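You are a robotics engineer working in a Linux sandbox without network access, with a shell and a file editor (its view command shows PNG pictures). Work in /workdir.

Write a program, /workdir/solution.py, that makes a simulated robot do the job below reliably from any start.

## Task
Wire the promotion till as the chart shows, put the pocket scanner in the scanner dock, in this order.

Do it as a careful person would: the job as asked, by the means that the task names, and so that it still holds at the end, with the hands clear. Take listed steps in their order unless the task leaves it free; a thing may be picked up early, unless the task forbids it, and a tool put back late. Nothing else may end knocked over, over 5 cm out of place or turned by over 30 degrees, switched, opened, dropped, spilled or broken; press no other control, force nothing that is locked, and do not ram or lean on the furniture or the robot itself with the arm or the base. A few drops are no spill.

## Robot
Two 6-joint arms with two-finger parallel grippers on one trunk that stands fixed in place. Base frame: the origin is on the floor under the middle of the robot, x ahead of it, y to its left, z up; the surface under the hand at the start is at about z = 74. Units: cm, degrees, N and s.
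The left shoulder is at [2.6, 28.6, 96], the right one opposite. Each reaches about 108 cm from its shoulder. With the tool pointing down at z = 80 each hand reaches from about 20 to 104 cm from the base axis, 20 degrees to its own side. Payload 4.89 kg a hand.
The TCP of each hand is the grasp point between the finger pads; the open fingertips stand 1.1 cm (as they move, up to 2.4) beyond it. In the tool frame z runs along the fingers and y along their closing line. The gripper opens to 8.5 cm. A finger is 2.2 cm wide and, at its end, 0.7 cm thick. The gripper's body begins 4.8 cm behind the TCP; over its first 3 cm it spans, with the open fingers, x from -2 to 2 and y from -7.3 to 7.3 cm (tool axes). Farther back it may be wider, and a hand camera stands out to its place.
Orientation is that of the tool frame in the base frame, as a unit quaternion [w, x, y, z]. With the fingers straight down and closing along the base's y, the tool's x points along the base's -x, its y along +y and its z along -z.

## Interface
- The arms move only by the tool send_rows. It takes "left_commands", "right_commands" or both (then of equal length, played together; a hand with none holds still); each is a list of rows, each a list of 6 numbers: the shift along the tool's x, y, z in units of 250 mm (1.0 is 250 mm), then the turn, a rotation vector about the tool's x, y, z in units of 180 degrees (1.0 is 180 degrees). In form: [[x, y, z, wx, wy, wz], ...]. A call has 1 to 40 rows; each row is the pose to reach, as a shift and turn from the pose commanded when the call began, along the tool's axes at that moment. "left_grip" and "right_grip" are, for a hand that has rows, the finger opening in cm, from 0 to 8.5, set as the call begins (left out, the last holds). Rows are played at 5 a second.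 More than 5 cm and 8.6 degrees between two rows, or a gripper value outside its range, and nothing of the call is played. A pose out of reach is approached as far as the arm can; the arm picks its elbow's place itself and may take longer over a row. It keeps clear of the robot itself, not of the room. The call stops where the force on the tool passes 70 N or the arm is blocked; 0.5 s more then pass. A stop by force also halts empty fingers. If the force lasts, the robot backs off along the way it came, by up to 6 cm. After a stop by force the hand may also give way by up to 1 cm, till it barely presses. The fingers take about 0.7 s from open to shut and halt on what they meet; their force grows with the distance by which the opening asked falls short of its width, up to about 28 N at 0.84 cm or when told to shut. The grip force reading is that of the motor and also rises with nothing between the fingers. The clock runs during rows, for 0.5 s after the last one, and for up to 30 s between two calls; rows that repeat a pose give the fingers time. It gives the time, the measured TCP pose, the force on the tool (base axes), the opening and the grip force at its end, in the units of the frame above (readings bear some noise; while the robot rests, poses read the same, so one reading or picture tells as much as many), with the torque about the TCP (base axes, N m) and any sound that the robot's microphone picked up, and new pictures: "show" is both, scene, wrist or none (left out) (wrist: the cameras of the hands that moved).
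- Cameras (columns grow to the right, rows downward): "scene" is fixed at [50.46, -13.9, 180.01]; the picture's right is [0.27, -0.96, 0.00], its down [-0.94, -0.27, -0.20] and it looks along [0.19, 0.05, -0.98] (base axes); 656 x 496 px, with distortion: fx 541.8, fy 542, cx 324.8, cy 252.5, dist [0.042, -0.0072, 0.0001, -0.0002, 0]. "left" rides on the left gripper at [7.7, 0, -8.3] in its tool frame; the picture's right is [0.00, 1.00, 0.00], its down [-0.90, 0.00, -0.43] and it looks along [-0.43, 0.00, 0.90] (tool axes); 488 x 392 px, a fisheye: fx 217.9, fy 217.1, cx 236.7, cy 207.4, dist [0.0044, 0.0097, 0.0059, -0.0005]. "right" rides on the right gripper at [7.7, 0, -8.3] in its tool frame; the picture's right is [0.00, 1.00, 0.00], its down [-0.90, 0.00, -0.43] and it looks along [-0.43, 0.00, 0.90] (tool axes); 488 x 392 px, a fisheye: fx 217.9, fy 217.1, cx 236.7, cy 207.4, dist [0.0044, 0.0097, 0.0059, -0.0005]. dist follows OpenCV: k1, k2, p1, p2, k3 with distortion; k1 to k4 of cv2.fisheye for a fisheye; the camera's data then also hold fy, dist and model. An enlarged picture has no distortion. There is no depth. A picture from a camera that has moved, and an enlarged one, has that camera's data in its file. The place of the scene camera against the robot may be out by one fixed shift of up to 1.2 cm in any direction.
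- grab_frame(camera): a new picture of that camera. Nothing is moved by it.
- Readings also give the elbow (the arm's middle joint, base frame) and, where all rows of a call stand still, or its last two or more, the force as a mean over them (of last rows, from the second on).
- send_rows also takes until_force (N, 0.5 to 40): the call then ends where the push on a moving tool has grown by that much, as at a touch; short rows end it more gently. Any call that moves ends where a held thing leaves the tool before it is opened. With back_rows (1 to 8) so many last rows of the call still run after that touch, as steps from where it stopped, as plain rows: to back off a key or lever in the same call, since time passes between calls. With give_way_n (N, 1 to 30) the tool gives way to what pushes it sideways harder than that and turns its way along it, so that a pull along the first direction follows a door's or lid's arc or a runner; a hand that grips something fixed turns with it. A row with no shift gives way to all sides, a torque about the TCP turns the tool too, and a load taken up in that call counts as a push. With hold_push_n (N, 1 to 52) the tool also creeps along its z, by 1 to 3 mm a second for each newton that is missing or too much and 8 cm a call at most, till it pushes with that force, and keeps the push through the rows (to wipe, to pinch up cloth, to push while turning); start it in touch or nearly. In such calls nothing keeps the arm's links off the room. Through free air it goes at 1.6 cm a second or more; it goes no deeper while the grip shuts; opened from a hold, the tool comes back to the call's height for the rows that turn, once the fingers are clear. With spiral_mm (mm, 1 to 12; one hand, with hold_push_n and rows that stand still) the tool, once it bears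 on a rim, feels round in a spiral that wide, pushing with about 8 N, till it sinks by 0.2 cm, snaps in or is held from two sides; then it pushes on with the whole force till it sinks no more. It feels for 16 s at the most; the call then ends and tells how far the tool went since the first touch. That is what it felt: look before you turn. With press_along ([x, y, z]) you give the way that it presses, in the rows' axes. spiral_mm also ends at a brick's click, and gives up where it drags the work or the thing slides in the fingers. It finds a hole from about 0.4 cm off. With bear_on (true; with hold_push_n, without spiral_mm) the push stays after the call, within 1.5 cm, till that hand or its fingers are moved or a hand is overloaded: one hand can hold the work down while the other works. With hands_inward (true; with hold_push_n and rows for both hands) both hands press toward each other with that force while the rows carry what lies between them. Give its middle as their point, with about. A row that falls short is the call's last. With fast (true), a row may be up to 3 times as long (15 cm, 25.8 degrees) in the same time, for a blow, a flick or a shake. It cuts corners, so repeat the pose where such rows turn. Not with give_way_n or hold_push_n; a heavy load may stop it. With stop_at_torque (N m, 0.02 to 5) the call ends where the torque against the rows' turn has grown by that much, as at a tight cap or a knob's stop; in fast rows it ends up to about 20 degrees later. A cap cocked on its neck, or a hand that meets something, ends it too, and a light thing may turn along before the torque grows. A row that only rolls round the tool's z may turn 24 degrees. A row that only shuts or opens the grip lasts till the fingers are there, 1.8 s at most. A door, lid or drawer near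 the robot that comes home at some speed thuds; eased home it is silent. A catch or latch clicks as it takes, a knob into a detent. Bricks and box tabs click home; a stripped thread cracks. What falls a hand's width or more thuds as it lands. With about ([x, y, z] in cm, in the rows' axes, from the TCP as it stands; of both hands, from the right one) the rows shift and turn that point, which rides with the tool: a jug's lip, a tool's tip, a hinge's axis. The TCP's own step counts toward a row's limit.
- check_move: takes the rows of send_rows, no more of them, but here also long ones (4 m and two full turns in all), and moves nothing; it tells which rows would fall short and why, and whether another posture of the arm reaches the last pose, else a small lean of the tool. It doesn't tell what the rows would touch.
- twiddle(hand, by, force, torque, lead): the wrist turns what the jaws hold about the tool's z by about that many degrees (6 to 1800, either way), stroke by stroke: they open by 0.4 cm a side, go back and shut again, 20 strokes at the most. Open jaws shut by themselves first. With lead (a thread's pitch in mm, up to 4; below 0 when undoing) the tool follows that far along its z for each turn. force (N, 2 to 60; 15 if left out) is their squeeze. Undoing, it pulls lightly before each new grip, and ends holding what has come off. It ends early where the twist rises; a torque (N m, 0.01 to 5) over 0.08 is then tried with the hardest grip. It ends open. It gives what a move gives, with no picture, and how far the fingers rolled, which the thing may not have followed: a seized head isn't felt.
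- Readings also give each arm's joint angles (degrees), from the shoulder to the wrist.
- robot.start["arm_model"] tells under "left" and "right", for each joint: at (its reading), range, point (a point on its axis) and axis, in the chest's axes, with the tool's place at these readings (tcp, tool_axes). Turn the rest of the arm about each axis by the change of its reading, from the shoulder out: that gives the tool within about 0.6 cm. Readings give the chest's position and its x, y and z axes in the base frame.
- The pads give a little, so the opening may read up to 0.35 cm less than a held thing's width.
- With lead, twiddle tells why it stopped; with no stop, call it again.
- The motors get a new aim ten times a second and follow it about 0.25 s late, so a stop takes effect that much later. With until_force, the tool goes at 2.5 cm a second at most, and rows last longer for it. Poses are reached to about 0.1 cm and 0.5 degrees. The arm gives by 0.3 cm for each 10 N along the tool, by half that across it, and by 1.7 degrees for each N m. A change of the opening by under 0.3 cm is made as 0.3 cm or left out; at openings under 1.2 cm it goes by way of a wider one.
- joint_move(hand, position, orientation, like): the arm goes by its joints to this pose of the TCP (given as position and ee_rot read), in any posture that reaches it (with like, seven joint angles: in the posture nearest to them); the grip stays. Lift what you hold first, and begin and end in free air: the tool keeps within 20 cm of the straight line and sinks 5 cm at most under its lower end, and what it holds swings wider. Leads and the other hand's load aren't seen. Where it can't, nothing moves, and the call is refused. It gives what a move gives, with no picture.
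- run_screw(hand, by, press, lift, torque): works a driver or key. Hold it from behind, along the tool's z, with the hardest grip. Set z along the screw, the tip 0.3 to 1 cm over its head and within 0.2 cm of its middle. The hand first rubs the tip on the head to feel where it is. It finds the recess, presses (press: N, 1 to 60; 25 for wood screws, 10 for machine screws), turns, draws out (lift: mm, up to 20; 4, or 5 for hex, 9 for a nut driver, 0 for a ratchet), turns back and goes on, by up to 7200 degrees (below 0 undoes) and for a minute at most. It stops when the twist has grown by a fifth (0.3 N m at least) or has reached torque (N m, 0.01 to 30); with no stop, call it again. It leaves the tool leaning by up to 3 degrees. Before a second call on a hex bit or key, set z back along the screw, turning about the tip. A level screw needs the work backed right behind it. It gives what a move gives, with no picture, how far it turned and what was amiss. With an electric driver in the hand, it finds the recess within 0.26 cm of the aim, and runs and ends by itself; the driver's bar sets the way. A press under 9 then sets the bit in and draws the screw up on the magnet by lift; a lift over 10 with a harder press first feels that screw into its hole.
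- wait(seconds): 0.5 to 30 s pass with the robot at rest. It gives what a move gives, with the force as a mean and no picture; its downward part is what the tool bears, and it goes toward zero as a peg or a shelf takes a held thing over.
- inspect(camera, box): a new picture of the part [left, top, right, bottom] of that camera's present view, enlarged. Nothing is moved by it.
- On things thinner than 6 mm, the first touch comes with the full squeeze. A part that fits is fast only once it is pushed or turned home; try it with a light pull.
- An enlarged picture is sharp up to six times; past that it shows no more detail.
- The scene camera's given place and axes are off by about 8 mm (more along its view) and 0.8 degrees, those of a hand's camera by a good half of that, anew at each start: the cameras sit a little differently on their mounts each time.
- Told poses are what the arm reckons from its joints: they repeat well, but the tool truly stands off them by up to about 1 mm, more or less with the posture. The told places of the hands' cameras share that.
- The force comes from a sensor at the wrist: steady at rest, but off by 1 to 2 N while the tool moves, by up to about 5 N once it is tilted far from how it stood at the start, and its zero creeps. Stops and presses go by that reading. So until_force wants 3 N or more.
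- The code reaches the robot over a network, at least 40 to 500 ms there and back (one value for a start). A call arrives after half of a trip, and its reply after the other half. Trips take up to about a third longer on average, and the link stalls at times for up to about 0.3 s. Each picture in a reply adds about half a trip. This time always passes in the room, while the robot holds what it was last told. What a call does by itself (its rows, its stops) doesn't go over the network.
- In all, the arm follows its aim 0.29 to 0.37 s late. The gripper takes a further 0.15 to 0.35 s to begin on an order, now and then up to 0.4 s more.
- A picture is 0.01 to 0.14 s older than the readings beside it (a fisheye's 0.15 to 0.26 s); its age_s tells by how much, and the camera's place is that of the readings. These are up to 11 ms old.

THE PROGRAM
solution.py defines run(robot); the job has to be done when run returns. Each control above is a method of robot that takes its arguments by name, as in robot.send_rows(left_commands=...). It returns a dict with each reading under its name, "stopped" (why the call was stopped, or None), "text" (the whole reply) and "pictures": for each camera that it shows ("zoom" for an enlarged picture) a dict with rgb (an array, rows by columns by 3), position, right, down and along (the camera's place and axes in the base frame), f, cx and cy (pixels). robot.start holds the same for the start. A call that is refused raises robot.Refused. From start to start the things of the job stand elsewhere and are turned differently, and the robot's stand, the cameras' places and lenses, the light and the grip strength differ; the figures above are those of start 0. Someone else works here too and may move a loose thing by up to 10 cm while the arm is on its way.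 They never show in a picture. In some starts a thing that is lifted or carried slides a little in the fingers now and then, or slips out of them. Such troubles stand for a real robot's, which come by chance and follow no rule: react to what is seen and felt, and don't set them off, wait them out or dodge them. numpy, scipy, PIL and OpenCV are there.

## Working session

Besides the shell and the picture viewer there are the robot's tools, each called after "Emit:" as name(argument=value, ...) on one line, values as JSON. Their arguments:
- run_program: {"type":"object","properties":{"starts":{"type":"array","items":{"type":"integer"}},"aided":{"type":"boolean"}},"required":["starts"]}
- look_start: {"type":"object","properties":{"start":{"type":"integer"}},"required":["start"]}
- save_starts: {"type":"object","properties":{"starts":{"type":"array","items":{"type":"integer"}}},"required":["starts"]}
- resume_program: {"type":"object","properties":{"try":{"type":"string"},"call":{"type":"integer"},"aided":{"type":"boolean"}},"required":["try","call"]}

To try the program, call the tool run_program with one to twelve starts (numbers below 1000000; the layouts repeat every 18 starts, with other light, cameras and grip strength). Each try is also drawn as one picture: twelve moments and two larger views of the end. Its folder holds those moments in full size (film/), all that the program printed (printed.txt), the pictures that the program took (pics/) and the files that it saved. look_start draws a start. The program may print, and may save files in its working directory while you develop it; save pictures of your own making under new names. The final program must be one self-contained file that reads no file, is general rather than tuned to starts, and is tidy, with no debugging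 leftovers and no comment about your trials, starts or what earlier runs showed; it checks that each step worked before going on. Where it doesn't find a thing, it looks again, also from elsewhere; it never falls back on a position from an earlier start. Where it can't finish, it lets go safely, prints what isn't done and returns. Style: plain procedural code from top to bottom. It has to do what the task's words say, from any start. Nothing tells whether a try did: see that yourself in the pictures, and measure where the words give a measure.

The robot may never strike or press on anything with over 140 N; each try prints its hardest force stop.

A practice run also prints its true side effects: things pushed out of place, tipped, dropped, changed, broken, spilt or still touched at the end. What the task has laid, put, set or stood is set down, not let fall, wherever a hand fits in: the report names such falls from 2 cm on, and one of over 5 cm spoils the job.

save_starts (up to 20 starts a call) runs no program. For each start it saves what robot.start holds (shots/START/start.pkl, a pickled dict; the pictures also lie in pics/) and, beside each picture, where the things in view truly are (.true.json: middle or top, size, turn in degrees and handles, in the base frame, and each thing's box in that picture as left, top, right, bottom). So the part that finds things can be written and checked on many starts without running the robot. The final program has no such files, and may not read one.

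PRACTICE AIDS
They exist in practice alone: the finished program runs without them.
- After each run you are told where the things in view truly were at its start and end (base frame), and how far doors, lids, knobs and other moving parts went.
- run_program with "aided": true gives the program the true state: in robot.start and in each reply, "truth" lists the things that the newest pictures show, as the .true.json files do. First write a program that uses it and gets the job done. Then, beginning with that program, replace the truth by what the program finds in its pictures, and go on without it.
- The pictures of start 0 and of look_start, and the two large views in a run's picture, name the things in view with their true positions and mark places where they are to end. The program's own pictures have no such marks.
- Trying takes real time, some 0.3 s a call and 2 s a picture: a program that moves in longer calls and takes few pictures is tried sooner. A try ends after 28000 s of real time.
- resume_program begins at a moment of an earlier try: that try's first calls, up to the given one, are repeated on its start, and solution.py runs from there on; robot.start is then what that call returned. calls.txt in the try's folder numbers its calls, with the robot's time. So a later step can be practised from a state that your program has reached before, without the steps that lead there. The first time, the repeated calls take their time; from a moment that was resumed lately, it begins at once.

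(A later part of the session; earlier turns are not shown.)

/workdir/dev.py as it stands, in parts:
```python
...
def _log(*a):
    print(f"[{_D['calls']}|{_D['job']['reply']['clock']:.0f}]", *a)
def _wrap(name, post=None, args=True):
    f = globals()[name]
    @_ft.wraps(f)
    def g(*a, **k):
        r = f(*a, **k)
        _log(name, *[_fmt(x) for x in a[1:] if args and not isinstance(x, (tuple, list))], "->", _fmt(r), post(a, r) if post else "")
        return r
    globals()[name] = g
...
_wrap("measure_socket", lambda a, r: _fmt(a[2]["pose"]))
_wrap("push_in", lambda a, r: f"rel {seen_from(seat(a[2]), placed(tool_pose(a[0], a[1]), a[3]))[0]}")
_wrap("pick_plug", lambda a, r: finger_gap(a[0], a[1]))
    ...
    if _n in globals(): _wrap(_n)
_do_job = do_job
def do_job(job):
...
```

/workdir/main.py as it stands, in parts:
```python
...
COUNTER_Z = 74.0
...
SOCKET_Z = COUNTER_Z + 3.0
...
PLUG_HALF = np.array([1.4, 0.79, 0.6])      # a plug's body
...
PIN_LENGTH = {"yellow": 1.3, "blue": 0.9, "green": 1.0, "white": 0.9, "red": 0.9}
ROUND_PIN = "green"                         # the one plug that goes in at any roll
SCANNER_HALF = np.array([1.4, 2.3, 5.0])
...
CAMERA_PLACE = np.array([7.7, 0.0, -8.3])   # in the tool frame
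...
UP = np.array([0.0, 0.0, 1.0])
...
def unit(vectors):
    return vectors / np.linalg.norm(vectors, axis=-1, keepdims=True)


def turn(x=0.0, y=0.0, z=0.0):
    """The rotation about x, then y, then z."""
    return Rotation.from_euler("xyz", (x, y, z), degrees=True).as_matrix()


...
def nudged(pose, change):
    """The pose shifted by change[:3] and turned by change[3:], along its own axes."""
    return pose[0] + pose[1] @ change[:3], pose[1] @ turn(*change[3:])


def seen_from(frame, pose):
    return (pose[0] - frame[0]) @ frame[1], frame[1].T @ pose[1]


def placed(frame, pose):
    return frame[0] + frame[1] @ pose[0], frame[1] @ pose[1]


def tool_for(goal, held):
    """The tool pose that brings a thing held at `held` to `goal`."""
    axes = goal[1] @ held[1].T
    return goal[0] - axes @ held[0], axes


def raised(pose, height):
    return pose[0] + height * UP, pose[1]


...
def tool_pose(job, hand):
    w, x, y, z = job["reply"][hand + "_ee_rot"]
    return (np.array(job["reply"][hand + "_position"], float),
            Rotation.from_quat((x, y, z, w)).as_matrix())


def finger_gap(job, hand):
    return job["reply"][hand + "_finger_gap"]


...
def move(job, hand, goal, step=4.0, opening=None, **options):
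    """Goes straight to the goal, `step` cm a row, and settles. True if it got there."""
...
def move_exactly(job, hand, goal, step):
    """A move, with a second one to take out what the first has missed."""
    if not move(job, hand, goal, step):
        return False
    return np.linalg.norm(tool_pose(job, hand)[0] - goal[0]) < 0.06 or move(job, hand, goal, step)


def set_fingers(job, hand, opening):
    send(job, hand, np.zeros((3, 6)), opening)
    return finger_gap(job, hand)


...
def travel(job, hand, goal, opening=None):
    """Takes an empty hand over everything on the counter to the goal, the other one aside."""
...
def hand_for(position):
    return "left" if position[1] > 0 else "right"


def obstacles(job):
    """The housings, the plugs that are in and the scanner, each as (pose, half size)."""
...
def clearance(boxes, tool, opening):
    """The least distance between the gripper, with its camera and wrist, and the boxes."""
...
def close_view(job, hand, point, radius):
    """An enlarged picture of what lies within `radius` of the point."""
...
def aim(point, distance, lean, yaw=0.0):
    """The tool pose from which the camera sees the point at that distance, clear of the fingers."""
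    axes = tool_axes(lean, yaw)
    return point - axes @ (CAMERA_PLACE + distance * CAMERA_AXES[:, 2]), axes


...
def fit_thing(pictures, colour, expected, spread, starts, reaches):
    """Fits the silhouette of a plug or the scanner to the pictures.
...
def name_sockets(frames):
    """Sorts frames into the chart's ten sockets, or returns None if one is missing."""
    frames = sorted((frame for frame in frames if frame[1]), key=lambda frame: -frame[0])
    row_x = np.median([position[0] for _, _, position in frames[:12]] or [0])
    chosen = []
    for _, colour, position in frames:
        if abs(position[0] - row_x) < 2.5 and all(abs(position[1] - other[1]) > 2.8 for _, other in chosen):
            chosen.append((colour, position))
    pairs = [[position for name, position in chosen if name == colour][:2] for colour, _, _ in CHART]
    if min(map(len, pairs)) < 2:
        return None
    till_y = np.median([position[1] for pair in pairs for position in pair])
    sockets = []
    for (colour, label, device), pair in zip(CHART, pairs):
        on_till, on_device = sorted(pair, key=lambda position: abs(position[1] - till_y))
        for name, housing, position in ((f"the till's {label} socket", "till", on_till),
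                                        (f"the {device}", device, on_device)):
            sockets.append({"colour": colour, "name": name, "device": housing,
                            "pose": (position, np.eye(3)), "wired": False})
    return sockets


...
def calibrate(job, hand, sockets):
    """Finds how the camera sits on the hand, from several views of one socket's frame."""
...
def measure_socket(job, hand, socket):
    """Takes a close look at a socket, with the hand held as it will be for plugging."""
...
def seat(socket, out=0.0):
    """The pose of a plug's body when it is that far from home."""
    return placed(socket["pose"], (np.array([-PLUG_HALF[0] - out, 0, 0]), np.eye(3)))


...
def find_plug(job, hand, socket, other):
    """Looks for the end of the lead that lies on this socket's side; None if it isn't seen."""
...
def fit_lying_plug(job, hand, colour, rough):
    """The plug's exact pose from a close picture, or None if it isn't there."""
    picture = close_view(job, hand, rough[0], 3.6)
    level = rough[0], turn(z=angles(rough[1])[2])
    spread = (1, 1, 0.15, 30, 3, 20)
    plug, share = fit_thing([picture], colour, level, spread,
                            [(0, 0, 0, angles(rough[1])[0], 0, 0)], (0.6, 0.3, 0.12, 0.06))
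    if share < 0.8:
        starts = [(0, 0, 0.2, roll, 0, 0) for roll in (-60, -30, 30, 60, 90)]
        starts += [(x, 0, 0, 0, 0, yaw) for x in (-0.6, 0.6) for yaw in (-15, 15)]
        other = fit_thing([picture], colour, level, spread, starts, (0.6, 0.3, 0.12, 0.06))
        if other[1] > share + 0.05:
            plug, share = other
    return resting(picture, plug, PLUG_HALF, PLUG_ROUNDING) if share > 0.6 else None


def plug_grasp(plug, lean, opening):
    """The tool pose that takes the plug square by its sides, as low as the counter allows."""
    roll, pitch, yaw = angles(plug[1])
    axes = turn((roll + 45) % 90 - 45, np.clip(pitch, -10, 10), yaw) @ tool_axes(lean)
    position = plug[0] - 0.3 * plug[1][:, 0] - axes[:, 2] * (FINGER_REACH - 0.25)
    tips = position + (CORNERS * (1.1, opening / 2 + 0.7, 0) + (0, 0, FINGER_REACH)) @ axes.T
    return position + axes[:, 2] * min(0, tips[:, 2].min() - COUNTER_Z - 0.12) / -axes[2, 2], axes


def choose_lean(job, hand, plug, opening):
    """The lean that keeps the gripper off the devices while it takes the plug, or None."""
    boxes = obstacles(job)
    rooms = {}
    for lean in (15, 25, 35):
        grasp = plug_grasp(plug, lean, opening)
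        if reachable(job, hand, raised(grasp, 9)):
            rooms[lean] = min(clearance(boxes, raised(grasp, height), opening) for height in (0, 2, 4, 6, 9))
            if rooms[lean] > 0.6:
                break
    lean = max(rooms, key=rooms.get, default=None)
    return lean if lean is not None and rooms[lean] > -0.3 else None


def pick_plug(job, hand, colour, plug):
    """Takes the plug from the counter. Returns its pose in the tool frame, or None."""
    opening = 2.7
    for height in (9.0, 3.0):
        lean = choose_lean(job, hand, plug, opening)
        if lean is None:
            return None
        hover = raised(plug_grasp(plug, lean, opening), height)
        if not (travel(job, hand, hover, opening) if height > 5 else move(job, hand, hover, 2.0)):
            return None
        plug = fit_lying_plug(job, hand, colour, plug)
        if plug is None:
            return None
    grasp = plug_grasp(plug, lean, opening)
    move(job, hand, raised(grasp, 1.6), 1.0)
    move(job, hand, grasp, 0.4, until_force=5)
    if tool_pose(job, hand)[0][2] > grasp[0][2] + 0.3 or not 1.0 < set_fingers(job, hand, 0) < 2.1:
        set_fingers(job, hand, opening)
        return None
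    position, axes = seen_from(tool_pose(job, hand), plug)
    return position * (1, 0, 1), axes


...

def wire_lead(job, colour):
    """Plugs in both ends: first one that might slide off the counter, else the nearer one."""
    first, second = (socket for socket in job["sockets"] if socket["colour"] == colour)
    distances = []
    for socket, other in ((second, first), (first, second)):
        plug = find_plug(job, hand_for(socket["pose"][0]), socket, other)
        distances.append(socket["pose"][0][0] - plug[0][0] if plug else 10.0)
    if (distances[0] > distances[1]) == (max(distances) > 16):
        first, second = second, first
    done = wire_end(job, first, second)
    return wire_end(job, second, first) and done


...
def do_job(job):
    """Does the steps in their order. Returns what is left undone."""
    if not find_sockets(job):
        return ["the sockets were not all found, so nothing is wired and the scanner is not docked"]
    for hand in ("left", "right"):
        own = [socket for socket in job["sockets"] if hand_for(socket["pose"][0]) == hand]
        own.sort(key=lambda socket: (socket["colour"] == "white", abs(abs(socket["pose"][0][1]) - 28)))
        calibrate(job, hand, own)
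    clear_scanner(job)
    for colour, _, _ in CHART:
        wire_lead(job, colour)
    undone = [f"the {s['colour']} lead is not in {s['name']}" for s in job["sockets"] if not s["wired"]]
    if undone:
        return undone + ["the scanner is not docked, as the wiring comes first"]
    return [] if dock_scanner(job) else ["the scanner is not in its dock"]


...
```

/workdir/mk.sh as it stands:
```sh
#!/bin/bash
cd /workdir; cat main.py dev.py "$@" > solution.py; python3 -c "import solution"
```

```bash
cd /workdir && ls runs | tail -20; python3 brief.py runs/009_start*/printed.txt | cut -c1-260
```

```text
002_start13
003_start0
004_start0
005_start0
006_start0
007_start1
007_start12
007_start15
007_start17
007_start4
007_start7
008_start0
008_start4
008_start7
009_start0
009_start1
009_start12
009_start17
009_start4
009_start7
== 009_start0
 find:T -4[0.5,1.3,0.5] pick:< |6 stand:T find:T clear:T
76 CARD/y |5[-1.0,-0.9,-0.1] d1.01 snap -22[-8.1,-0.4,0.8] HOME chk0.02
108 reader/y |5[-0.1,-0.6,0.8] d1.08 d0.97 |5[-0.5,-0.4,0.0] d1.32 d1.04 |22 MISSED -4[0.8,-0.4,1.2]
141 reader/y |5[-0.9,-0.5,0.3] d1.02 snap -22[-9.4,-2.0,1.6] HOME chk-0.01
175 display/b |5[-0.3,0.0,0.8] d0.97 d0.76 snap -22[-11.5,-0.7,2.6] HOME chk-0.01
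205 DISPLAY/b |5[-1.2,-0.8,-0.2] d0.83 d0.71 |5[-0.3,0.3,1.9] d1.02 d0.85 snap -22[-10.1,-0.3,4.0] HOME chk-0.03
246 BELL/g |5[-1.3,0.2,-0.3] d0.72 snap -22[-16.5,1.6,1.7] HOME chk-0.04
276 bell/g |5[-0.3,-2.8,-0.4] d0.99 d0.83 snap -22[-13.2,-4.0,2.4] HOME chk0.04
309 dock/w |5[-0.8,0.5,-0.4] d0.80 d0.28 |5[-0.9,-0.7,-0.5] d0.97 d0.91 |5[-1.5,-0.1,-0.4] d0.78 d0.34 |5[-1.1,0.1,-0.3] d1.02 |22 MISSED |4
350 dock/w |5[-0.5,0.3,-0.4] d0.81 d0.89 |22 MISSED |4
379 dock/w |5[-0.6,0.6,-0.6] d0.86 d0.51 |5[-0.4,0.3,-0.1] d0.91 d0.51 snap -22[-15.3,1.2,3.4] HOME chk-0.04
414 SCAN/w |5[-1.0,0.5,-0.4] d0.80 d0.52 |5[-0.3,-0.3,-0.4] d0.91 d0.54 snap -22[-15.1,-1.5,4.4] HOME chk-0.10
455 printer/r |5[-1.8,0.2,-1.0] d0.73 d0.63 |5[-0.7,0.0,1.6] d1.10 d0.78 snap -22[-13.3,-1.5,5.1] HOME chk-0.01
The till is wired and the scanner is in its dock.
491 PRINT/r |5[-1.7,0.5,-0.7] d0.82 d0.62 |5[-1.2,-0.3,-0.6] d1.04 d0.84 |5[-1.0,-0.1,-0.4] d0.76 d0.60 |5[-0.3,-0.1,-0.3] d1.02 snap -22[-14.4,-0.8,4.3] HOME chk0.00 find:T -4[0.0,0.0,0.0] pick:< |6 stand:T dock:T
== 009_start1
 find:T -4[-0.2,0.3,0.6] pick:< |6 stand:T find:T clear:T
77 reader/y |5[-1.4,0.8,1.4] d1.17 d0.92 |5[-1.4,0.4,2.7] d1.20 d0.88 |5[-1.3,0.2,0.0] d1.46 d1.03 |22 MISSED |4
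118 reader/y |5[-0.9,0.2,3.0] d1.15 d0.84 |5[-1.2,0.6,1.0] d1.37 d0.97 |22 MISSED |4
151 reader/y |5[-2.0,0.7,2.4] d1.22 d0.98 |5[-1.0,0.6,0.4] d1.32 d1.04 |5[-1.3,-0.2,0.9] d1.30 d1.03 -22[-12.6,0.6,4.5] MISSED -4[-1.1,-0.2,1.6]
189 reader/y |5[-3.2,-0.3,1.0] d0.95 snap -22[-13.3,-0.4,2.5] HOME chk-0.07
219 CARD/y |5[-1.2,0.5,2.0] NOPICK
236 CARD/y |5[-0.8,0.1,2.4] NOPICK
253 CARD/y |5[-0.7,0.1,1.2] NOPICK
270 CARD/y |5[-1.1,0.1,2.1] NOPICK
287 CARD/y |5[-1.3,0.6,2.1] NOPICK
308 display/b |5[-2.7,0.0,0.6] d0.73 d0.55 |5[-3.2,0.1,2.5] d1.01 d0.68 |5[-1.6,0.0,2.8] d0.87 d0.63 |5[-1.3,0.1,0.3] d1.00 snap -22[-15.4,1.2,5.6] HOME chk-0.10
352 DISPLAY/b |5[-2.8,0.6,0.2] d0.74 d0.63 |5[-2.2,0.2,3.0] d1.02 d0.78 snap -22[-15.6,1.7,5.5] HOME chk-0.03
394 BELL/g |5[-2.8,-0.1,0.7] d0.75 snap -22[-22.9,1.7,3.9] HOME chk-0.02
424 bell/g |5[-1.4,-0.5,1.7] d0.97 d0.71 |5[-1.5,0.1,2.5] d0.93 d0.66 |5[-2.7,-0.8,2.7] d0.93 d0.64 |5[-0.6,0.3,0.5] d1.02 snap -22[-15.5,-0.2,6.9] HOME chk-0.08
475 dock/w |5[-1.6,0.1,-0.6] d0.80 d0.24 |5[-0.5,-0.1,0.0] d1.02 d0.78 |5[0.0,0.0,-0.1] d0.94 d0.65 snap -22[-12.5,-1.2,2.9] HOME chk-0.04
516 SCAN/w |5[-2.9,0.3,1.0] d0.77 d0.41 |5[-0.9,1.0,0.8] d1.08 d0.92 |5[-2.7,0.4,1.3] d0.73 d0.58 |5[-1.9,1.0,2.7] d1.02 snap -22[-16.6,0.2,5.7] HOME chk-0.00
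564 PRINT/r |5[-3.2,0.3,0.9] d0.74 d0.54 |5[-2.9,0.4,2.4] d1.03 d0.70 snap -22[-18.1,2.4,6.8] HOME chk-0.04
Not done: the yellow lead is not in the till's CARD socket; the scanner is not docked, as the wiring comes first.
601 printer/r |5[-1.2,0.0,-0.2] d0.73 d0.61 |5[-0.4,-0.3,0.8] d1.10 d0.85 snap -22[-11.8,-1.5,4.2] HOME chk-0.05
== 009_start12
 find:T -4[0.6,-0.2,1.6] pick:< |6 stand:T find:T clear:T
77 CARD/y MISSED -4[0.7,0.3,-1.0]
103 CARD/y MISSED |4
127 CARD/y MISSED -4[0.6,0.4,-0.4]
151 CARD/y MISSED |4
175 CARD/y MISSED -4[-0.6,0.3,-0.2]
199 reader/y |5[-0.2,1.6,0.3] d1.18 d1.11 |5[-1.1,0.4,0.7] d1.27 d1.17 |5[-0.6,-0.3,1.7] d1.28 d1.02 |5[0.4,0.7,-0.5] d1.38 -22[-20.0,1.6,5.9] MISSED |4
242 reader/y |5[-0.6,0.4,1.5] d1.12 d1.07 |5[0.1,0.4,-0.8] d1.32 d1.23 |22 MISSED |4
276 reader/y |5[-1.3,0.8,0.9] d1.13 d1.06 |5[-0.6,0.3,1.6] d1.28 d1.20 |5[0.0,1.1,1.0] d1.30 d1.00 |5[0.4,0.4,-1.2] d1.37 |22 MISSED |4
318 reader/y |5[0.3,0.9,-0.2] d1.14 d1.01 |5[-0.1,0.3,0.1] d1.36 d1.28 |5[1.1,0.1,-0.5] d1.29 d1.25 snap -22[-8.2,2.3,3.3] HOME chk0.07
362 DISPLAY/b |5[0.9,0.0,0.3] NOPICK
379 DISPLAY/b |5[1.0,0.1,1.9] NOPICK
396 DISPLAY/b |5[1.0,0.1,0.7] NOPICK
413 DISPLAY/b |5[0.9,-0.1,0.7] NOPICK
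430 DISPLAY/b |5[0.6,0.7,1.0] NOPICK
447 display/b |5[-0.5,0.4,-1.0] d0.77 d0.53 |5[0.3,0.1,-0.5] d1.05 d0.87 |5[0.2,0.6,1.9] d0.92 d0.72 |5[0.5,-0.1,3.1] d0.84 |22 MISSED |4
489 display/b |5[-0.6,-0.5,-0.1] d0.72 d0.49 |5[0.5,-0.1,-0.1] d1.06 d0.86 |5[0.6,-0.2,2.8] d0.89 d0.65 |5[-0.5,-0.4,-0.1] d0.93 |22 MISSED |4
532 display/b |5[-0.7,0.2,-0.6] d0.75 d0.51 |5[-0.1,-0.2,-0.3] d1.04 d0.87 |5[0.3,-0.3,-0.4] d0.94 d0.74 snap -22[-12.9,1.3,2.8] HOME chk-0.02
575 BELL/g |5[-0.5,0.5,0.2] d0.75 snap -22[-15.8,4.1,2.5] HOME chk-0.03
606 bell/g |5[-1.4,0.4,0.3] d0.80 d0.54 |5[-0.7,-0.2,0.0] d1.16 d0.94 |5[0.3,-0.3,0.0] d1.04 d0.97 snap -22[-10.1,0.8,2.5] HOME chk0.01
652 dock/w |5[-1.7,-0.3,0.6] d0.75 d0.72 |5[0.4,-0.1,0.0] d1.13 d0.95 |5[-0.9,0.3,-0.2] d0.66 d0.56 |5[-2.6,0.9,2.2] d1.08 snap -22[-14.1,0.4,6.1] HOME chk-0.02
697 SCAN/w |5[-1.1,-0.1,0.8] d0.74 d0.71 |5[0.7,-0.1,0.0] d1.03 d0.89 |5[0.3,-0.8,0.0] d0.98 d0.95 snap -22[-12.6,2.2,3.8] HOME chk-0.05
744 printer/r |5[-0.5,-0.1,0.1] d0.78 d0.71 snap -22[-17.4,-1.6,2.4] HOME chk-0.00
778 PRINT/r |5[-0.9,-0.5,-0.1] d0.80 d0.54 |5[0.0,-0.8,0.0] d1.03 d0.73 |5[-0.2,-0.6,2.0] d0.91 d0.74 |22 MISSED |4
816 PRINT/r |5[-0.1,-0.2,0.0] d0.94 d0.64 |5[0.2,-0.5,0.2] d0.79 d0.55 |5[0.0,-0.8,0.5] d0.96 d0.67 |5[0.1,-0.9,-0.5] d0.91 |22 MISSED |4
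857 PRINT/r |5[-0.6,-0.5,-0.3] d0.73 d0.45 |5[-0.1,-0.7,-0.2] d1.03 d0.67 |5[-0.4,-1.0,0.2] d0.91 d0.61 |22 MISSED |4
Not done: the yellow lead is not in the till's CARD socket; the blue lead is not in the till's DISPLAY socket; the scanner is not docked, as the wiring comes first.
893 PRINT/r |5[-0.8,-1.0,0.0] d0.68 d0.50 |5[0.3,-1.1,0.1] d1.10 d0.87 |5[0.4,-0.5,0.0] d0.90 d0.80 |5[-0.9,-1.0,0.4] d0.70 snap -22[-17.4,1.8,5.8] HOME chk-0.07
== 009_start17
 find:T -4[0.0,-0.6,0.0] pick:< |6 stand:T find:T clear:T
77 CARD/y |5[0.4,-0.3,0.9] NOPICK
94 CARD/y |5[0.1,-0.3,0.6] NOPICK
111 CARD/y |5[0.1,-0.8,0.9] NOPICK
128 CARD/y |5[0.2,-0.9,0.6] NOPICK
145 CARD/y |5[0.2,-0.2,1.4] NOPICK
162 reader/y |5[-0.4,-0.6,0.2] d1.18 d1.17 |5[-0.5,-0.9,1.8] d1.24 d1.16 |5[-1.3,-0.2,-3.4] d1.28 d2.08 |5[0.4,-0.5,-0.2] d1.52 |22 MISSED |4
204 reader/y |5[-1.0,-1.0,0.0] d1.29 d1.56 |5[-0.8,-0.8,-0.2] d1.55 d1.94 |5[-0.8,-0.5,-0.6] d1.35 d1.99 |5[-0.4,-1.1,-0.5] d1.30 |22 MISSED |4
245 reader/y |5[-0.6,-0.4,-1.2] d1.10 d1.12 |5[0.2,-1.1,0.1] d1.40 d1.23 -22[-12.2,0.2,3.3] MISSED -4[0.3,-0.8,1.5]
278 reader/y |5[-1.0,-0.5,0.0] d1.00 snap -22[-10.1,0.4,1.8] HOME chk-0.04
312 display/b |5[-1.5,-0.4,0.2] d0.75 d0.61 |5[-0.8,-0.8,-0.3] d1.04 d1.04 |5[-1.5,-0.8,-0.2] d0.72 d0.73 |5[-0.2,-0.8,2.0] d1.09 snap -22[-12.9,-0.1,5.4] HOME chk0.00
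357 DISPLAY/b |5[-0.2,-1.1,0.9] d0.89 d0.91 |5[0.2,-0.7,0.3] d0.93 d0.92 snap -22[-11.4,-0.3,0.7] HOME chk-0.03
399 bell/g |5[-2.1,0.8,0.1] d0.73 snap -22[-21.7,0.2,3.1] HOME chk-0.02
428 BELL/g |5[-1.7,0.7,0.9] d0.96 d0.85 |5[-0.3,-0.9,0.9] d0.98 d0.88 snap -22[-15.5,1.6,4.3] HOME chk-0.03
471 dock/w |5[-2.5,-0.2,0.1] d0.17 |22 IN chkNone
511 dock/w NOSOCK
523 dock/w NOSOCK
535 dock/w NOSOCK
547 dock/w NOSOCK
552 SCAN/w |5[-0.1,-0.6,0.4] d0.90 d0.56 |5[-0.7,-0.8,-0.2] d0.95 d0.62 |5[0.0,-1.0,1.6] d0.88 d0.58 |5[-0.5,-1.0,0.4] d0.92 |22 MISSED |4
596 SCAN/w |5[-0.1,-0.7,0.5] d0.94 d0.64 |5[-0.3,-0.9,2.3] d0.87 d0.89 snap -22[-11.1,1.3,3.9] HOME chk-0.06
637 PRINT/r |5[0.2,-0.5,0.1] d0.92 d0.80 |5[0.4,-0.9,-0.5] d0.96 d0.86 snap -22[-12.9,2.4,2.3] HOME chk-0.08
Not done: the yellow lead is not in the till's CARD socket; the white lead is not in the scanner dock; the scanner is not docked, as the wiring comes first.
674 printer/r |5[-2.4,-1.1,1.3] d0.93 d0.59 |5[-1.1,-0.1,2.1] d0.82 d0.57 |5[-0.9,0.0,-0.4] d0.90 d0.61 snap |22 HOME chk0.04
== 009_start4
 find:T -4[-0.9,-0.5,-0.4] pick:< |6 stand:T find:T clear:T
78 CARD/y MISSED -4[-2.0,0.8,-0.7]
102 CARD/y MISSED -4[-2.3,0.6,-0.1]
126 CARD/y MISSED -4[-1.8,0.5,0.0]
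150 CARD/y MISSED -4[-2.6,0.8,0.2]
174 CARD/y MISSED -4[-1.7,0.2,-0.7]
198 reader/y |5[-2.8,1.0,0.6] d1.12 d0.99 |5[-2.0,0.5,0.0] d1.30 d1.10 |5[-3.2,0.4,1.8] d1.27 d1.05 |5[-1.8,-0.3,-0.9] d1.35 snap -22[-9.8,-0.1,3.1] HOME chk0.03
244 DISPLAY/b MISSED -4[-1.8,0.5,-0.7]
268 DISPLAY/b MISSED -4[-1.9,0.2,-0.1]
292 DISPLAY/b MISSED -4[-1.8,0.3,-0.5]
316 DISPLAY/b MISSED |4
340 DISPLAY/b MISSED -4[-1.6,-0.1,-0.3]
364 display/b |5[-3.9,0.6,-0.6] d0.70 d0.63 |5[-1.9,0.4,2.6] d1.10 d0.86 snap -22[-12.9,-0.6,5.7] HOME chk-0.02
404 BELL/g |5[-2.8,-0.2,-0.9] d0.95 d0.86 |5[-2.3,0.2,0.7] d0.98 d0.83 |5[-2.0,0.9,0.8] d1.01 d0.84 |5[-2.8,0.4,0.1] d0.99 snap -22[-16.7,3.2,3.1] HOME chk-0.05
448 bell/g |5[-2.9,0.6,-0.5] d0.76 d0.55 |5[-2.0,0.1,-1.2] d1.17 d0.84 |5[-3.4,-0.9,0.9] d0.90 d0.72 |5[-4.0,0.4,1.5] d1.07 snap -22[-19.0,0.0,6.3] HOME chk-0.07
496 dock/w |5[-1.6,-0.8,-0.4] d0.79 d0.28 |5[-0.6,-0.8,0.7] d1.05 d0.63 |5[-0.8,-1.4,1.6] d0.80 d0.44 |5[-1.1,-0.7,0.2] d0.96 |22 MISSED |4
536 dock/w |5[-2.3,-1.7,-0.2] d0.69 d0.29 |5[-0.6,-0.5,-0.3] d1.07 d0.66 |5[-0.6,-1.2,-0.4] d0.88 d0.53 |22 MISSED |4
574 dock/w |5[-1.7,-1.5,-0.3] d0.78 d0.28 |5[-0.7,-0.9,-0.2] d1.05 d0.58 |5[-0.8,-1.4,0.0] d0.86 d0.55 |22 MISSED |4
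611 dock/w |5[-1.5,-0.7,0.3] d0.78 d0.31 |5[-1.2,-1.0,0.0] d1.04 d0.58 |5[-1.0,-0.5,0.4] d0.91 d0.53 |22 MISSED |4
649 dock/w |5[-1.1,-0.5,-0.3] d0.72 d0.27 |5[-0.6,-0.3,-0.3] d1.05 d0.63 |5[-0.2,-1.8,-0.7] d0.85 d0.49 |22 MISSED |4
688 SCAN/w MISSED |4
712 SCAN/w MISSED -4[-1.6,0.2,-0.3]
736 SCAN/w MISSED |4
760 SCAN/w MISSED -4[-1.2,0.7,-0.5]
784 SCAN/w MISSED |4
813 printer/r |5[-0.8,-1.0,-0.5] d0.70 d0.75 snap -22[-18.2,-1.0,4.2] HOME chk-0.05
Not done: the yellow lead is not in the till's CARD socket; the blue lead is not in the till's DISPLAY socket; the white lead is not in the till's SCAN socket; the white lead is not in the scanner dock; the scanner is not docked, as the wiring comes first.
846 PRINT/r |5[-1.3,-0.8,-0.3] d0.73 d0.61 |5[-1.8,-0.6,0.5] d0.91 d0.64 |5[0.3,-0.8,1.5] d0.99 d0.76 snap -22[-13.9,-3.4,5.8] HOME chk0.01
== 009_start7
 find:T clear:T
54 CARD/y |5[-1.2,-1.6,-0.7] d0.97 snap -22[-11.2,-1.8,-0.4] HOME chk-0.03
86 reader/y |5[-2.1,-1.0,-1.1] d0.89 snap -22[-12.8,-1.3,1.1] HOME chk0.01
122 DISPLAY/b |5[-1.4,-0.9,-0.3] d0.76 d0.68 |5[-2.0,-0.6,1.7] d0.90 d0.68 |5[-1.0,-1.4,0.9] d1.00 d0.83 snap -22[-13.4,-0.7,3.6] HOME chk-0.01
161 display/b |5[-1.7,-1.0,-0.1] d0.71 d0.64 |5[-0.9,-0.9,0.8] d1.08 d0.83 snap -22[-12.7,-2.1,5.2] HOME chk0.01
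201 bell/g |5[-2.0,-0.2,0.5] d0.79 d0.63 |5[-0.5,-1.1,0.4] d1.19 d0.87 |5[-1.4,-0.3,1.6] d1.04 d0.88 snap -22[-10.6,-0.9,4.1] HOME chk0.01
241 BELL/g MISSED -4[-0.2,-1.1,-0.4]
267 BELL/g MISSED -4[-0.2,-1.0,-0.2]
291 BELL/g MISSED -4[-0.5,-0.5,-0.7]
315 BELL/g MISSED -4[-0.3,-0.6,0.4]
339 BELL/g MISSED -4[-0.5,-1.3,0.2]
370 dock/w |5[-0.2,1.1,0.4] d0.90 d0.82 |5[-0.7,0.8,-0.2] d0.74 d0.64 snap -22[-17.2,-0.1,2.7] HOME chk0.03
409 SCAN/w MISSED |4
435 SCAN/w MISSED -4[-0.9,-0.8,0.0]
459 SCAN/w MISSED |4
483 SCAN/w MISSED |4
507 SCAN/w MISSED -4[1.4,-1.5,0.1]
536 printer/r |5[0.8,0.5,1.9] d0.93 d1.23 |5[1.3,0.0,2.2] d0.90 d1.26 |22 MISSED |4
571 printer/r |5[-0.8,0.8,-2.1] d0.47 |22 IN chkNone
600 printer/r |5[-0.4,0.5,0.4] d0.78 d0.71 |5[1.0,0.3,1.2] d1.10 d0.65 |5[0.2,0.5,2.2] d0.86 d0.75 snap -22[-11.2,0.7,4.4] HOME chk-0.09
Not done: the green lead is not in the till's BELL socket; the white lead is not in the till's SCAN socket; the scanner is not docked, as the wiring comes first.
640 PRINT/r |5[-0.8,0.2,0.9] d0.58 snap -22[-17.2,-1.9,2.9] HOME chk-0.04
```

View /workdir/start0/pics/000_scene.png

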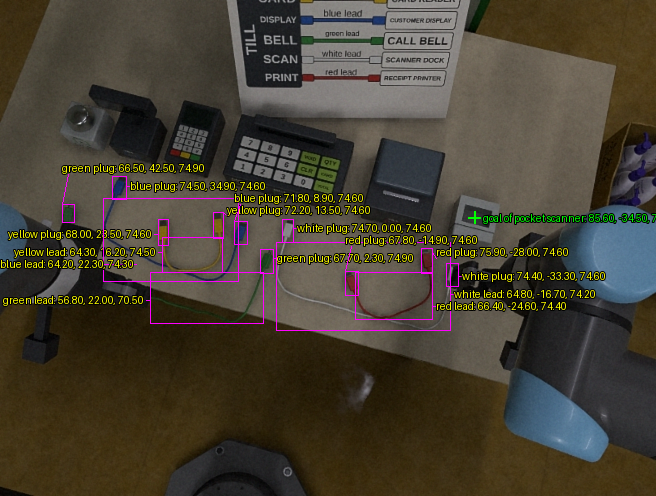

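```bash
cd /workdir && cp main.py main_009.py && python3 - <<'EOF'
import re
s=open('main.py').read()
a=s.index('def pick_plug(')
b=s.index('def wire_lead(')
new='''def lower_onto(job, hand, goal, tolerance):
    """Lowers the fingers gently to the goal. True unless they came to rest on something."""
    move(job, hand, raised(goal, 1.6), 1.0)
    move(job, hand, goal, 0.4, until_force=5)
    return tool_pose(job, hand)[0][2] < goal[0][2] + tolerance


def make_room(job, hand, grasp):
    """Comes along the plug from where the fingers find room, and spreads them to clear its sides."""
    ahead = np.cross(grasp[1][:, 1], UP)
    for distance in (-2.4, 2.4, -4.0, -5.5):
        move(job, hand, raised(tool_pose(job, hand), 1.2), 1.0)
        entry = grasp[0] + distance * ahead, grasp[1]
        if clearance(obstacles(job), entry, PLUG_OPENING) > 0.3 and lower_onto(job, hand, entry, 0.55):
            level = max(0.0, tool_pose(job, hand)[0][2] - grasp[0][2]) + 0.05
            move(job, hand, raised(grasp, level), 0.3, until_force=12)
            set_fingers(job, hand, PLUG_OPENING + 1.4)
            break
    move(job, hand, raised(tool_pose(job, hand), 2.0), 1.0)


def grip_plug(job, hand, colour, plug):
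    """Shuts the fingers on the plug. Returns its pose in the tool frame, or None."""
    gap = set_fingers(job, hand, 0)
    if abs(gap - 2 * PLUG_HALF[1]) > (0.55 if colour == ROUND_PIN else 0.15):
        set_fingers(job, hand, PLUG_OPENING)
        return None
    position, axes = seen_from(tool_pose(job, hand), plug)
    return position * (1, 0, 1), axes


def pick_plug(job, hand, colour, plug):
    """Takes the plug from the counter. Returns its pose in the tool frame, or None."""
    for _ in range(3):
        for height in (9.0, 3.0):
            lean = choose_lean(job, hand, plug)
            if lean is None:
                return None
            hover = raised(plug_grasp(plug, lean), height)
            if not (travel(job, hand, hover, PLUG_OPENING) if height > 5 else move(job, hand, hover, 2.0)):
                return None
            plug = fit_lying_plug(job, hand, colour, plug)
            if plug is None:
                return None
        grasp = plug_grasp(plug, lean)
        held = lower_onto(job, hand, grasp, 0.3) and grip_plug(job, hand, colour, plug)
        if held:
            return held
        make_room(job, hand, grasp)
    return None


def fit_held_plug(job, hand, colour, held):
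    """Sees how the plug now sits in the fingers. Returns its pose in the tool frame, or None."""
    tool = tool_pose(job, hand)
    heading = unit(held[1][:, 0] * (1, 0, 1))
    width = np.array([0.0, 1.0, 0.0])
    square = placed(tool, (held[0] * (1, 0, 1), np.array([heading, width, np.cross(heading, width)]).T))
    gap = finger_gap(job, hand)
    rolls = [0] if abs(gap - 1.6) < 0.08 else [90, -90] if gap < 1.3 else [-60, -25, 25, 60]
    spread = (0.3, 0.05, 0.2, 0.1, 4, 0.1) if rolls == [0] else (0.3, 0.05, 0.2, 60, 4, 0.1)
    picture = close_view(job, hand, square[0], 2.7)
    plug, share = fit_thing([picture], colour, square, spread,
                            [(0, 0, 0, roll, 0, 0) for roll in rolls], (0.5, 0.25, 0.12, 0.06))
    if share < 0.45:
        starts = [(x, 0, 0, roll, pitch, 0) for roll in rolls for x in (-0.9, 0, 0.9) for pitch in (-15, 0, 15)]
        plug, share = fit_thing([picture], colour, square, spread, starts, (0.5, 0.25, 0.12, 0.06))
    return seen_from(tool, plug) if share > 0.35 else None


def has_slid(held, seen):
    """Whether the plug's ends are seen higher or lower in the picture than where they were taken."""
    bearings = []
    for position, axes in (held, seen):
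        x, _, z = (position + np.outer((1, -1), axes[:, 0]) * PLUG_HALF[0] - CAMERA_PLACE).T
        bearings.append(np.degrees(np.arctan2(x, z)))
    return np.abs(bearings[0] - bearings[1]).max() > 1.3


def holding(job, hand):
    return finger_gap(job, hand) > 1.0 and job["reply"][hand + "_finger_force"] > 5


def plugging_pose(socket, held, out):
    """The tool pose that holds the plug in line with the socket, that far from home.

    After each miss the aim lies a little to another side.
    """
    goal = nudged(seat(socket, out), np.array([0, *AIMS[socket["misses"] % len(AIMS)], 0, 0, 0]))
    if socket["colour"] == ROUND_PIN:
        sideways = held[1][1]
        goal = goal[0], goal[1] @ turn(x=-np.degrees(np.arctan2(sideways[2], sideways[1])))
    return tool_for(goal, held)


def carry_plug(job, hand, socket, held):
    """Brings the held plug before the socket. Returns how it then sits in the fingers, or None."""
    here = tool_pose(job, hand)
    lifted = raised(here, max(SOCKET_Z - placed(here, held)[0][2], 1.0))
    ready = plugging_pose(socket, held, PIN_LENGTH[socket["colour"]] + 2.2)
    behind = plugging_pose(socket, held, 6.0)
    if clearance(obstacles(job), plugging_pose(socket, held, 0), finger_gap(job, hand)) < -0.5:
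        return None
    path = [lifted, ready]
    if abs(lifted[0][1] - ready[0][1]) > 1.5:
        path[1:1] = [(np.array([min(lifted[0][0], behind[0][0]), *lifted[0][1:]]), lifted[1]), behind]
    if not all(move(job, hand, goal, 1.5) and holding(job, hand) for goal in path):
        return None
    seen = fit_held_plug(job, hand, socket["colour"], held)
    if seen is None:
        return held
    if has_slid(held, seen) and socket["misses"] % 2 == 0:
        return seen
    # Across the fingers the plug is taken as seen, so that it shares the camera's error with the socket.
    return held[0] + (0, np.clip(seen[0][1], -0.15, 0.15), 0), held[1]


def push_home(job, hand, socket, held):
    """Pushes the plug straight into the socket. True if it clicked."""
    move(job, hand, plugging_pose(socket, held, -0.6), 0.1, until_force=24)
    clicked = "snap" in str(job["reply"].get("heard"))
    socket["misses"] += not clicked
    return clicked


def put_plug_down(job, hand, socket, held):
    """Draws the plug back from the socket and lays it on the counter."""
    here = tool_pose(job, hand)
    out = -seen_from(seat(socket), placed(here, held))[0][0]
    back = here[0] - max(0.0, 5.0 - out) * socket["pose"][1][:, 0], here[1]
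    move(job, hand, back, 0.6)
    drop = placed(back, held)[0][2] - COUNTER_Z - PLUG_HALF[2]
    move(job, hand, raised(back, -drop), 0.4, until_force=4)


def let_go_of_plug(job, hand, socket, held, clicked):
    if not clicked and holding(job, hand):
        put_plug_down(job, hand, socket, held)
    set_fingers(job, hand, PLUG_OPENING)
    position, axes = tool_pose(job, hand)
    move(job, hand, (position - 4 * axes[:, 2], axes), 1.5)


def plug_in(job, hand, socket, held):
    """Takes the held plug to the socket, pushes it in and lets go. True if it clicked."""
    now = carry_plug(job, hand, socket, held)
    clicked = (now is not None
               and move_exactly(job, hand, plugging_pose(socket, now, PIN_LENGTH[socket["colour"]] + 0.5), 0.6)
               and push_home(job, hand, socket, now))
    let_go_of_plug(job, hand, socket, now or held, clicked)
    return clicked


def push_again(job, hand, socket, out):
    """Takes hold of a plug that sticks out of its socket, and pushes it home or draws it out."""
    plug = seat(socket, out)
    grasp = plug_grasp(plug, 15)
    if travel(job, hand, raised(grasp, 3), PLUG_OPENING) and lower_onto(job, hand, grasp, 0.3):
        held = grip_plug(job, hand, ROUND_PIN, plug)
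        if held:
            let_go_of_plug(job, hand, socket, held, push_home(job, hand, {**socket, "misses": 0}, held))


def sticks_out(job, hand, socket):
    """How far from home the plug in this socket is, or None if no plug is seen in it."""
    if not travel(job, hand, aim(seat(socket)[0], 20, 15), opening=6.0):
        return None
    picture = close_view(job, hand, seat(socket)[0], 3.2)
    rolls = (0, -30, 30, -60, 60, 90) if socket["colour"] == ROUND_PIN else (0,)
    starts = [(-out, 0, 0, roll, 0, 0) for roll in rolls for out in (0, 0.6)]
    plug, share = fit_thing([picture], socket["colour"], seat(socket), (1, 0.05, 0.02, 60, 1, 1), starts,
                            (0.3, 0.15, 0.06))
    return -seen_from(seat(socket), plug)[0][0] if share > 0.7 else None


def check_socket(job, hand, socket):
    """Looks whether a plug is home in the socket, and sees to one that is only partly in."""
    out = sticks_out(job, hand, socket)
    if out is not None and out > 0.25:
        push_again(job, hand, socket, out)
        out = sticks_out(job, hand, socket)
    socket["wired"] = out is not None and out <= 0.25
    return socket["wired"]


def wire_end(job, socket, other):
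    """Plugs one end of a lead into this socket and checks that it is home."""
    hand = hand_for(socket["pose"][0])
    for _ in range(4):
        measure_socket(job, hand, socket)
        plug = find_plug(job, hand, socket, other)
        held = plug and pick_plug(job, hand, socket["colour"], plug)
        if held:
            plug_in(job, hand, socket, held)
        if check_socket(job, hand, socket) or plug is None:
            break
    return socket["wired"]


'''
s=s[:a]+new+s[b:]
s=s.replace('def plug_grasp(plug, lean, opening):','def plug_grasp(plug, lean):').replace('(1.1, opening / 2 + 0.7, 0)','(1.1, PLUG_OPENING / 2 + 0.7, 0)')
s=s.replace('def choose_lean(job, hand, plug, opening):','def choose_lean(job, hand, plug):').replace('grasp = plug_grasp(plug, lean, opening)\n        if reach','grasp = plug_grasp(plug, lean)\n        if reach').replace('raised(grasp, height), opening) for height','raised(grasp, height), PLUG_OPENING) for height')
s=s.replace('''ROUND_PIN = "green" ''','''PLUG_OPENING = 2.3                          # of the fingers, to go round a plug
AIMS = ((0, 0), (0, 0), (0, 0.2), (0, -0.2), (0.2, 0), (-0.2, 0))   # beside and above a socket's middle
ROUND_PIN = "green" ''')
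s=s.replace('"wired": False})','"wired": False, "misses": 0})')
s=s.replace('    if share < 0.8:\n        starts = [(0, 0, 0.2','    if share < 0.9:\n        starts = [(0, 0, 0.2')
s=s.replace('''        calibrate(job, hand, own)
''','''        calibrate(job, hand, own)
        for socket in sorted(own, key=lambda socket: socket["pose"][0][1]):
            measure_socket(job, hand, socket)
''')
open('main.py','w').write(s)
d=open('dev.py').read()
a=d.index('_wrap("push_in"'); b=d.index('_do_job = do_job')
d=d[:a]+'''_wrap("push_home", lambda a, r: f"rel {seen_from(seat(a[2]), placed(tool_pose(a[0], a[1]), a[3]))[0]} heldy {a[3][0][1]:.2f}")
_wrap("grip_plug", lambda a, r: finger_gap(a[0], a[1]))
_slid = has_slid
def has_slid(held, seen):
    b = []
    for position, axes in (held, seen):
        x, _, z = (position + np.outer((1, -1), axes[:, 0]) * PLUG_HALF[0] - CAMERA_PLACE).T
        b.append(np.degrees(np.arctan2(x, z)))
    _log("slid?", b[1] - b[0], _slid(held, seen))
    return _slid(held, seen)
for _n in "find_plug pick_plug make_room lower_onto fit_held_plug carry_plug push_again sticks_out put_plug_down plug_in wire_end find_scanner pick_scanner fit_held_scanner stand_scanner clear_scanner dock_scanner".split() + globals().get("_MORE", []):
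    if _n in globals(): _wrap(_n)
'''+d[b:]
open('dev.py','w').write(d)
EOF
cat > brief.py <<'EOF'
import sys,re
for f in sys.argv[1:]:
    print('==',f.split('/')[1]); out=''; name=''
    for l in open(f).read().split('\n'):
        m=re.match(r'\[(\d+)\|\d+\] +(\w+)',l)
        if not m:
            if l.strip(): out+='\n'+l[:300]
            continue
        k=m[2]; r=l.split('->')[-1].strip()
        if k=='measure_socket':
            name=f" ;{m[1]} "+re.search(r"(\w+)( socket)?/(\w)",l).expand(r"\1/\3")
            if 'False' in r: out+=name+' NOSOCK'
        elif k=='find_plug':
            out+=name; name=''
            if r=='None': out+=' NOPLUG'
        elif k=='pick_plug' and r.startswith('None'): out+=' NOPICK'
        elif k=='grip_plug' and r.startswith('None'): out+=' NOGRIP'
        elif k=='make_room': out+=' ROOM'
        elif k=='carry_plug' and r=='None': out+=' NOCARRY'
        elif k=='slid' and 'True' in l: out+=' SLID'+re.search(r'slid\? (\[.*?\])',l)[1]
        elif k=='fit_held_plug' and r=='None': out+=' NOHELD'
        elif k=='send':
            u=re.search(r'send \w+ (\d*) ?\[(.*)\] at (\[.*?\]) F (\[.*?\])',l)
            if 'left the' in l or 'held thing' in l: out+=' LEFT'
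            elif u[1]=='' and 'STOP' in l: out+=' STOP'+u[2]
            elif u[1] and 'STOP' in l: out+=f" |{u[1]}"
            if 'thud' in l: out+=' THUD'
        elif k=='push_home': out+=' ok' if r.startswith('True') else ' MISS'+re.search(r'rel \[ *([-\d.]+)',r)[1]
        elif k=='sticks_out' and (r=='None' or abs(float(r))>0.12): out+=' chk'+r
        elif k=='push_again': out+=' AGAIN'
        elif k.endswith('_scanner') and not k.startswith('fit'): out+=f' {k[:-8]}:'+r[:1]
    print(out)
EOF
./mk.sh; grep -n "opening" main.py | sed -n 1,60p | tail -22
```

```text
127:def send(job, hand, rows, opening=None, **options):
129:    if opening is not None:
130:        options[hand + "_grip"] = float(opening)
135:def move(job, hand, goal, step=4.0, opening=None, **options):
141:    reply = send(job, hand, np.outer(shares, row), opening, **options)
152:def set_fingers(job, hand, opening):
153:    send(job, hand, np.zeros((3, 6)), opening)
163:def travel(job, hand, goal, opening=None):
170:    if not move(job, hand, above, opening=opening):
205:def clearance(boxes, tool, opening):
207:    side = opening / 2
496:            if travel(job, hand, (np.array([x, y, TRAVEL_Z]), tool_axes(35)), opening=8.5):
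542:            if move(job, hand, goal) if views else travel(job, hand, goal, opening=8.5):
566:        if travel(job, hand, aim(socket["pose"][0], distance, lean, yaw), opening=6.0):
635:        if travel(job, hand, (np.array([row_x(job) - back, y + aside, 94.0]), tool_axes(10)), opening=8.5):
848:    if not travel(job, hand, aim(seat(socket)[0], 20, 15), opening=6.0):
912:        if not travel(job, "right", (np.array([x, y, 100.0]), tool_axes(15)), opening=8.5):
956:    if not travel(job, "right", raised(scanner_grasp(scanner, quarter), 5), opening=width + 2):
```

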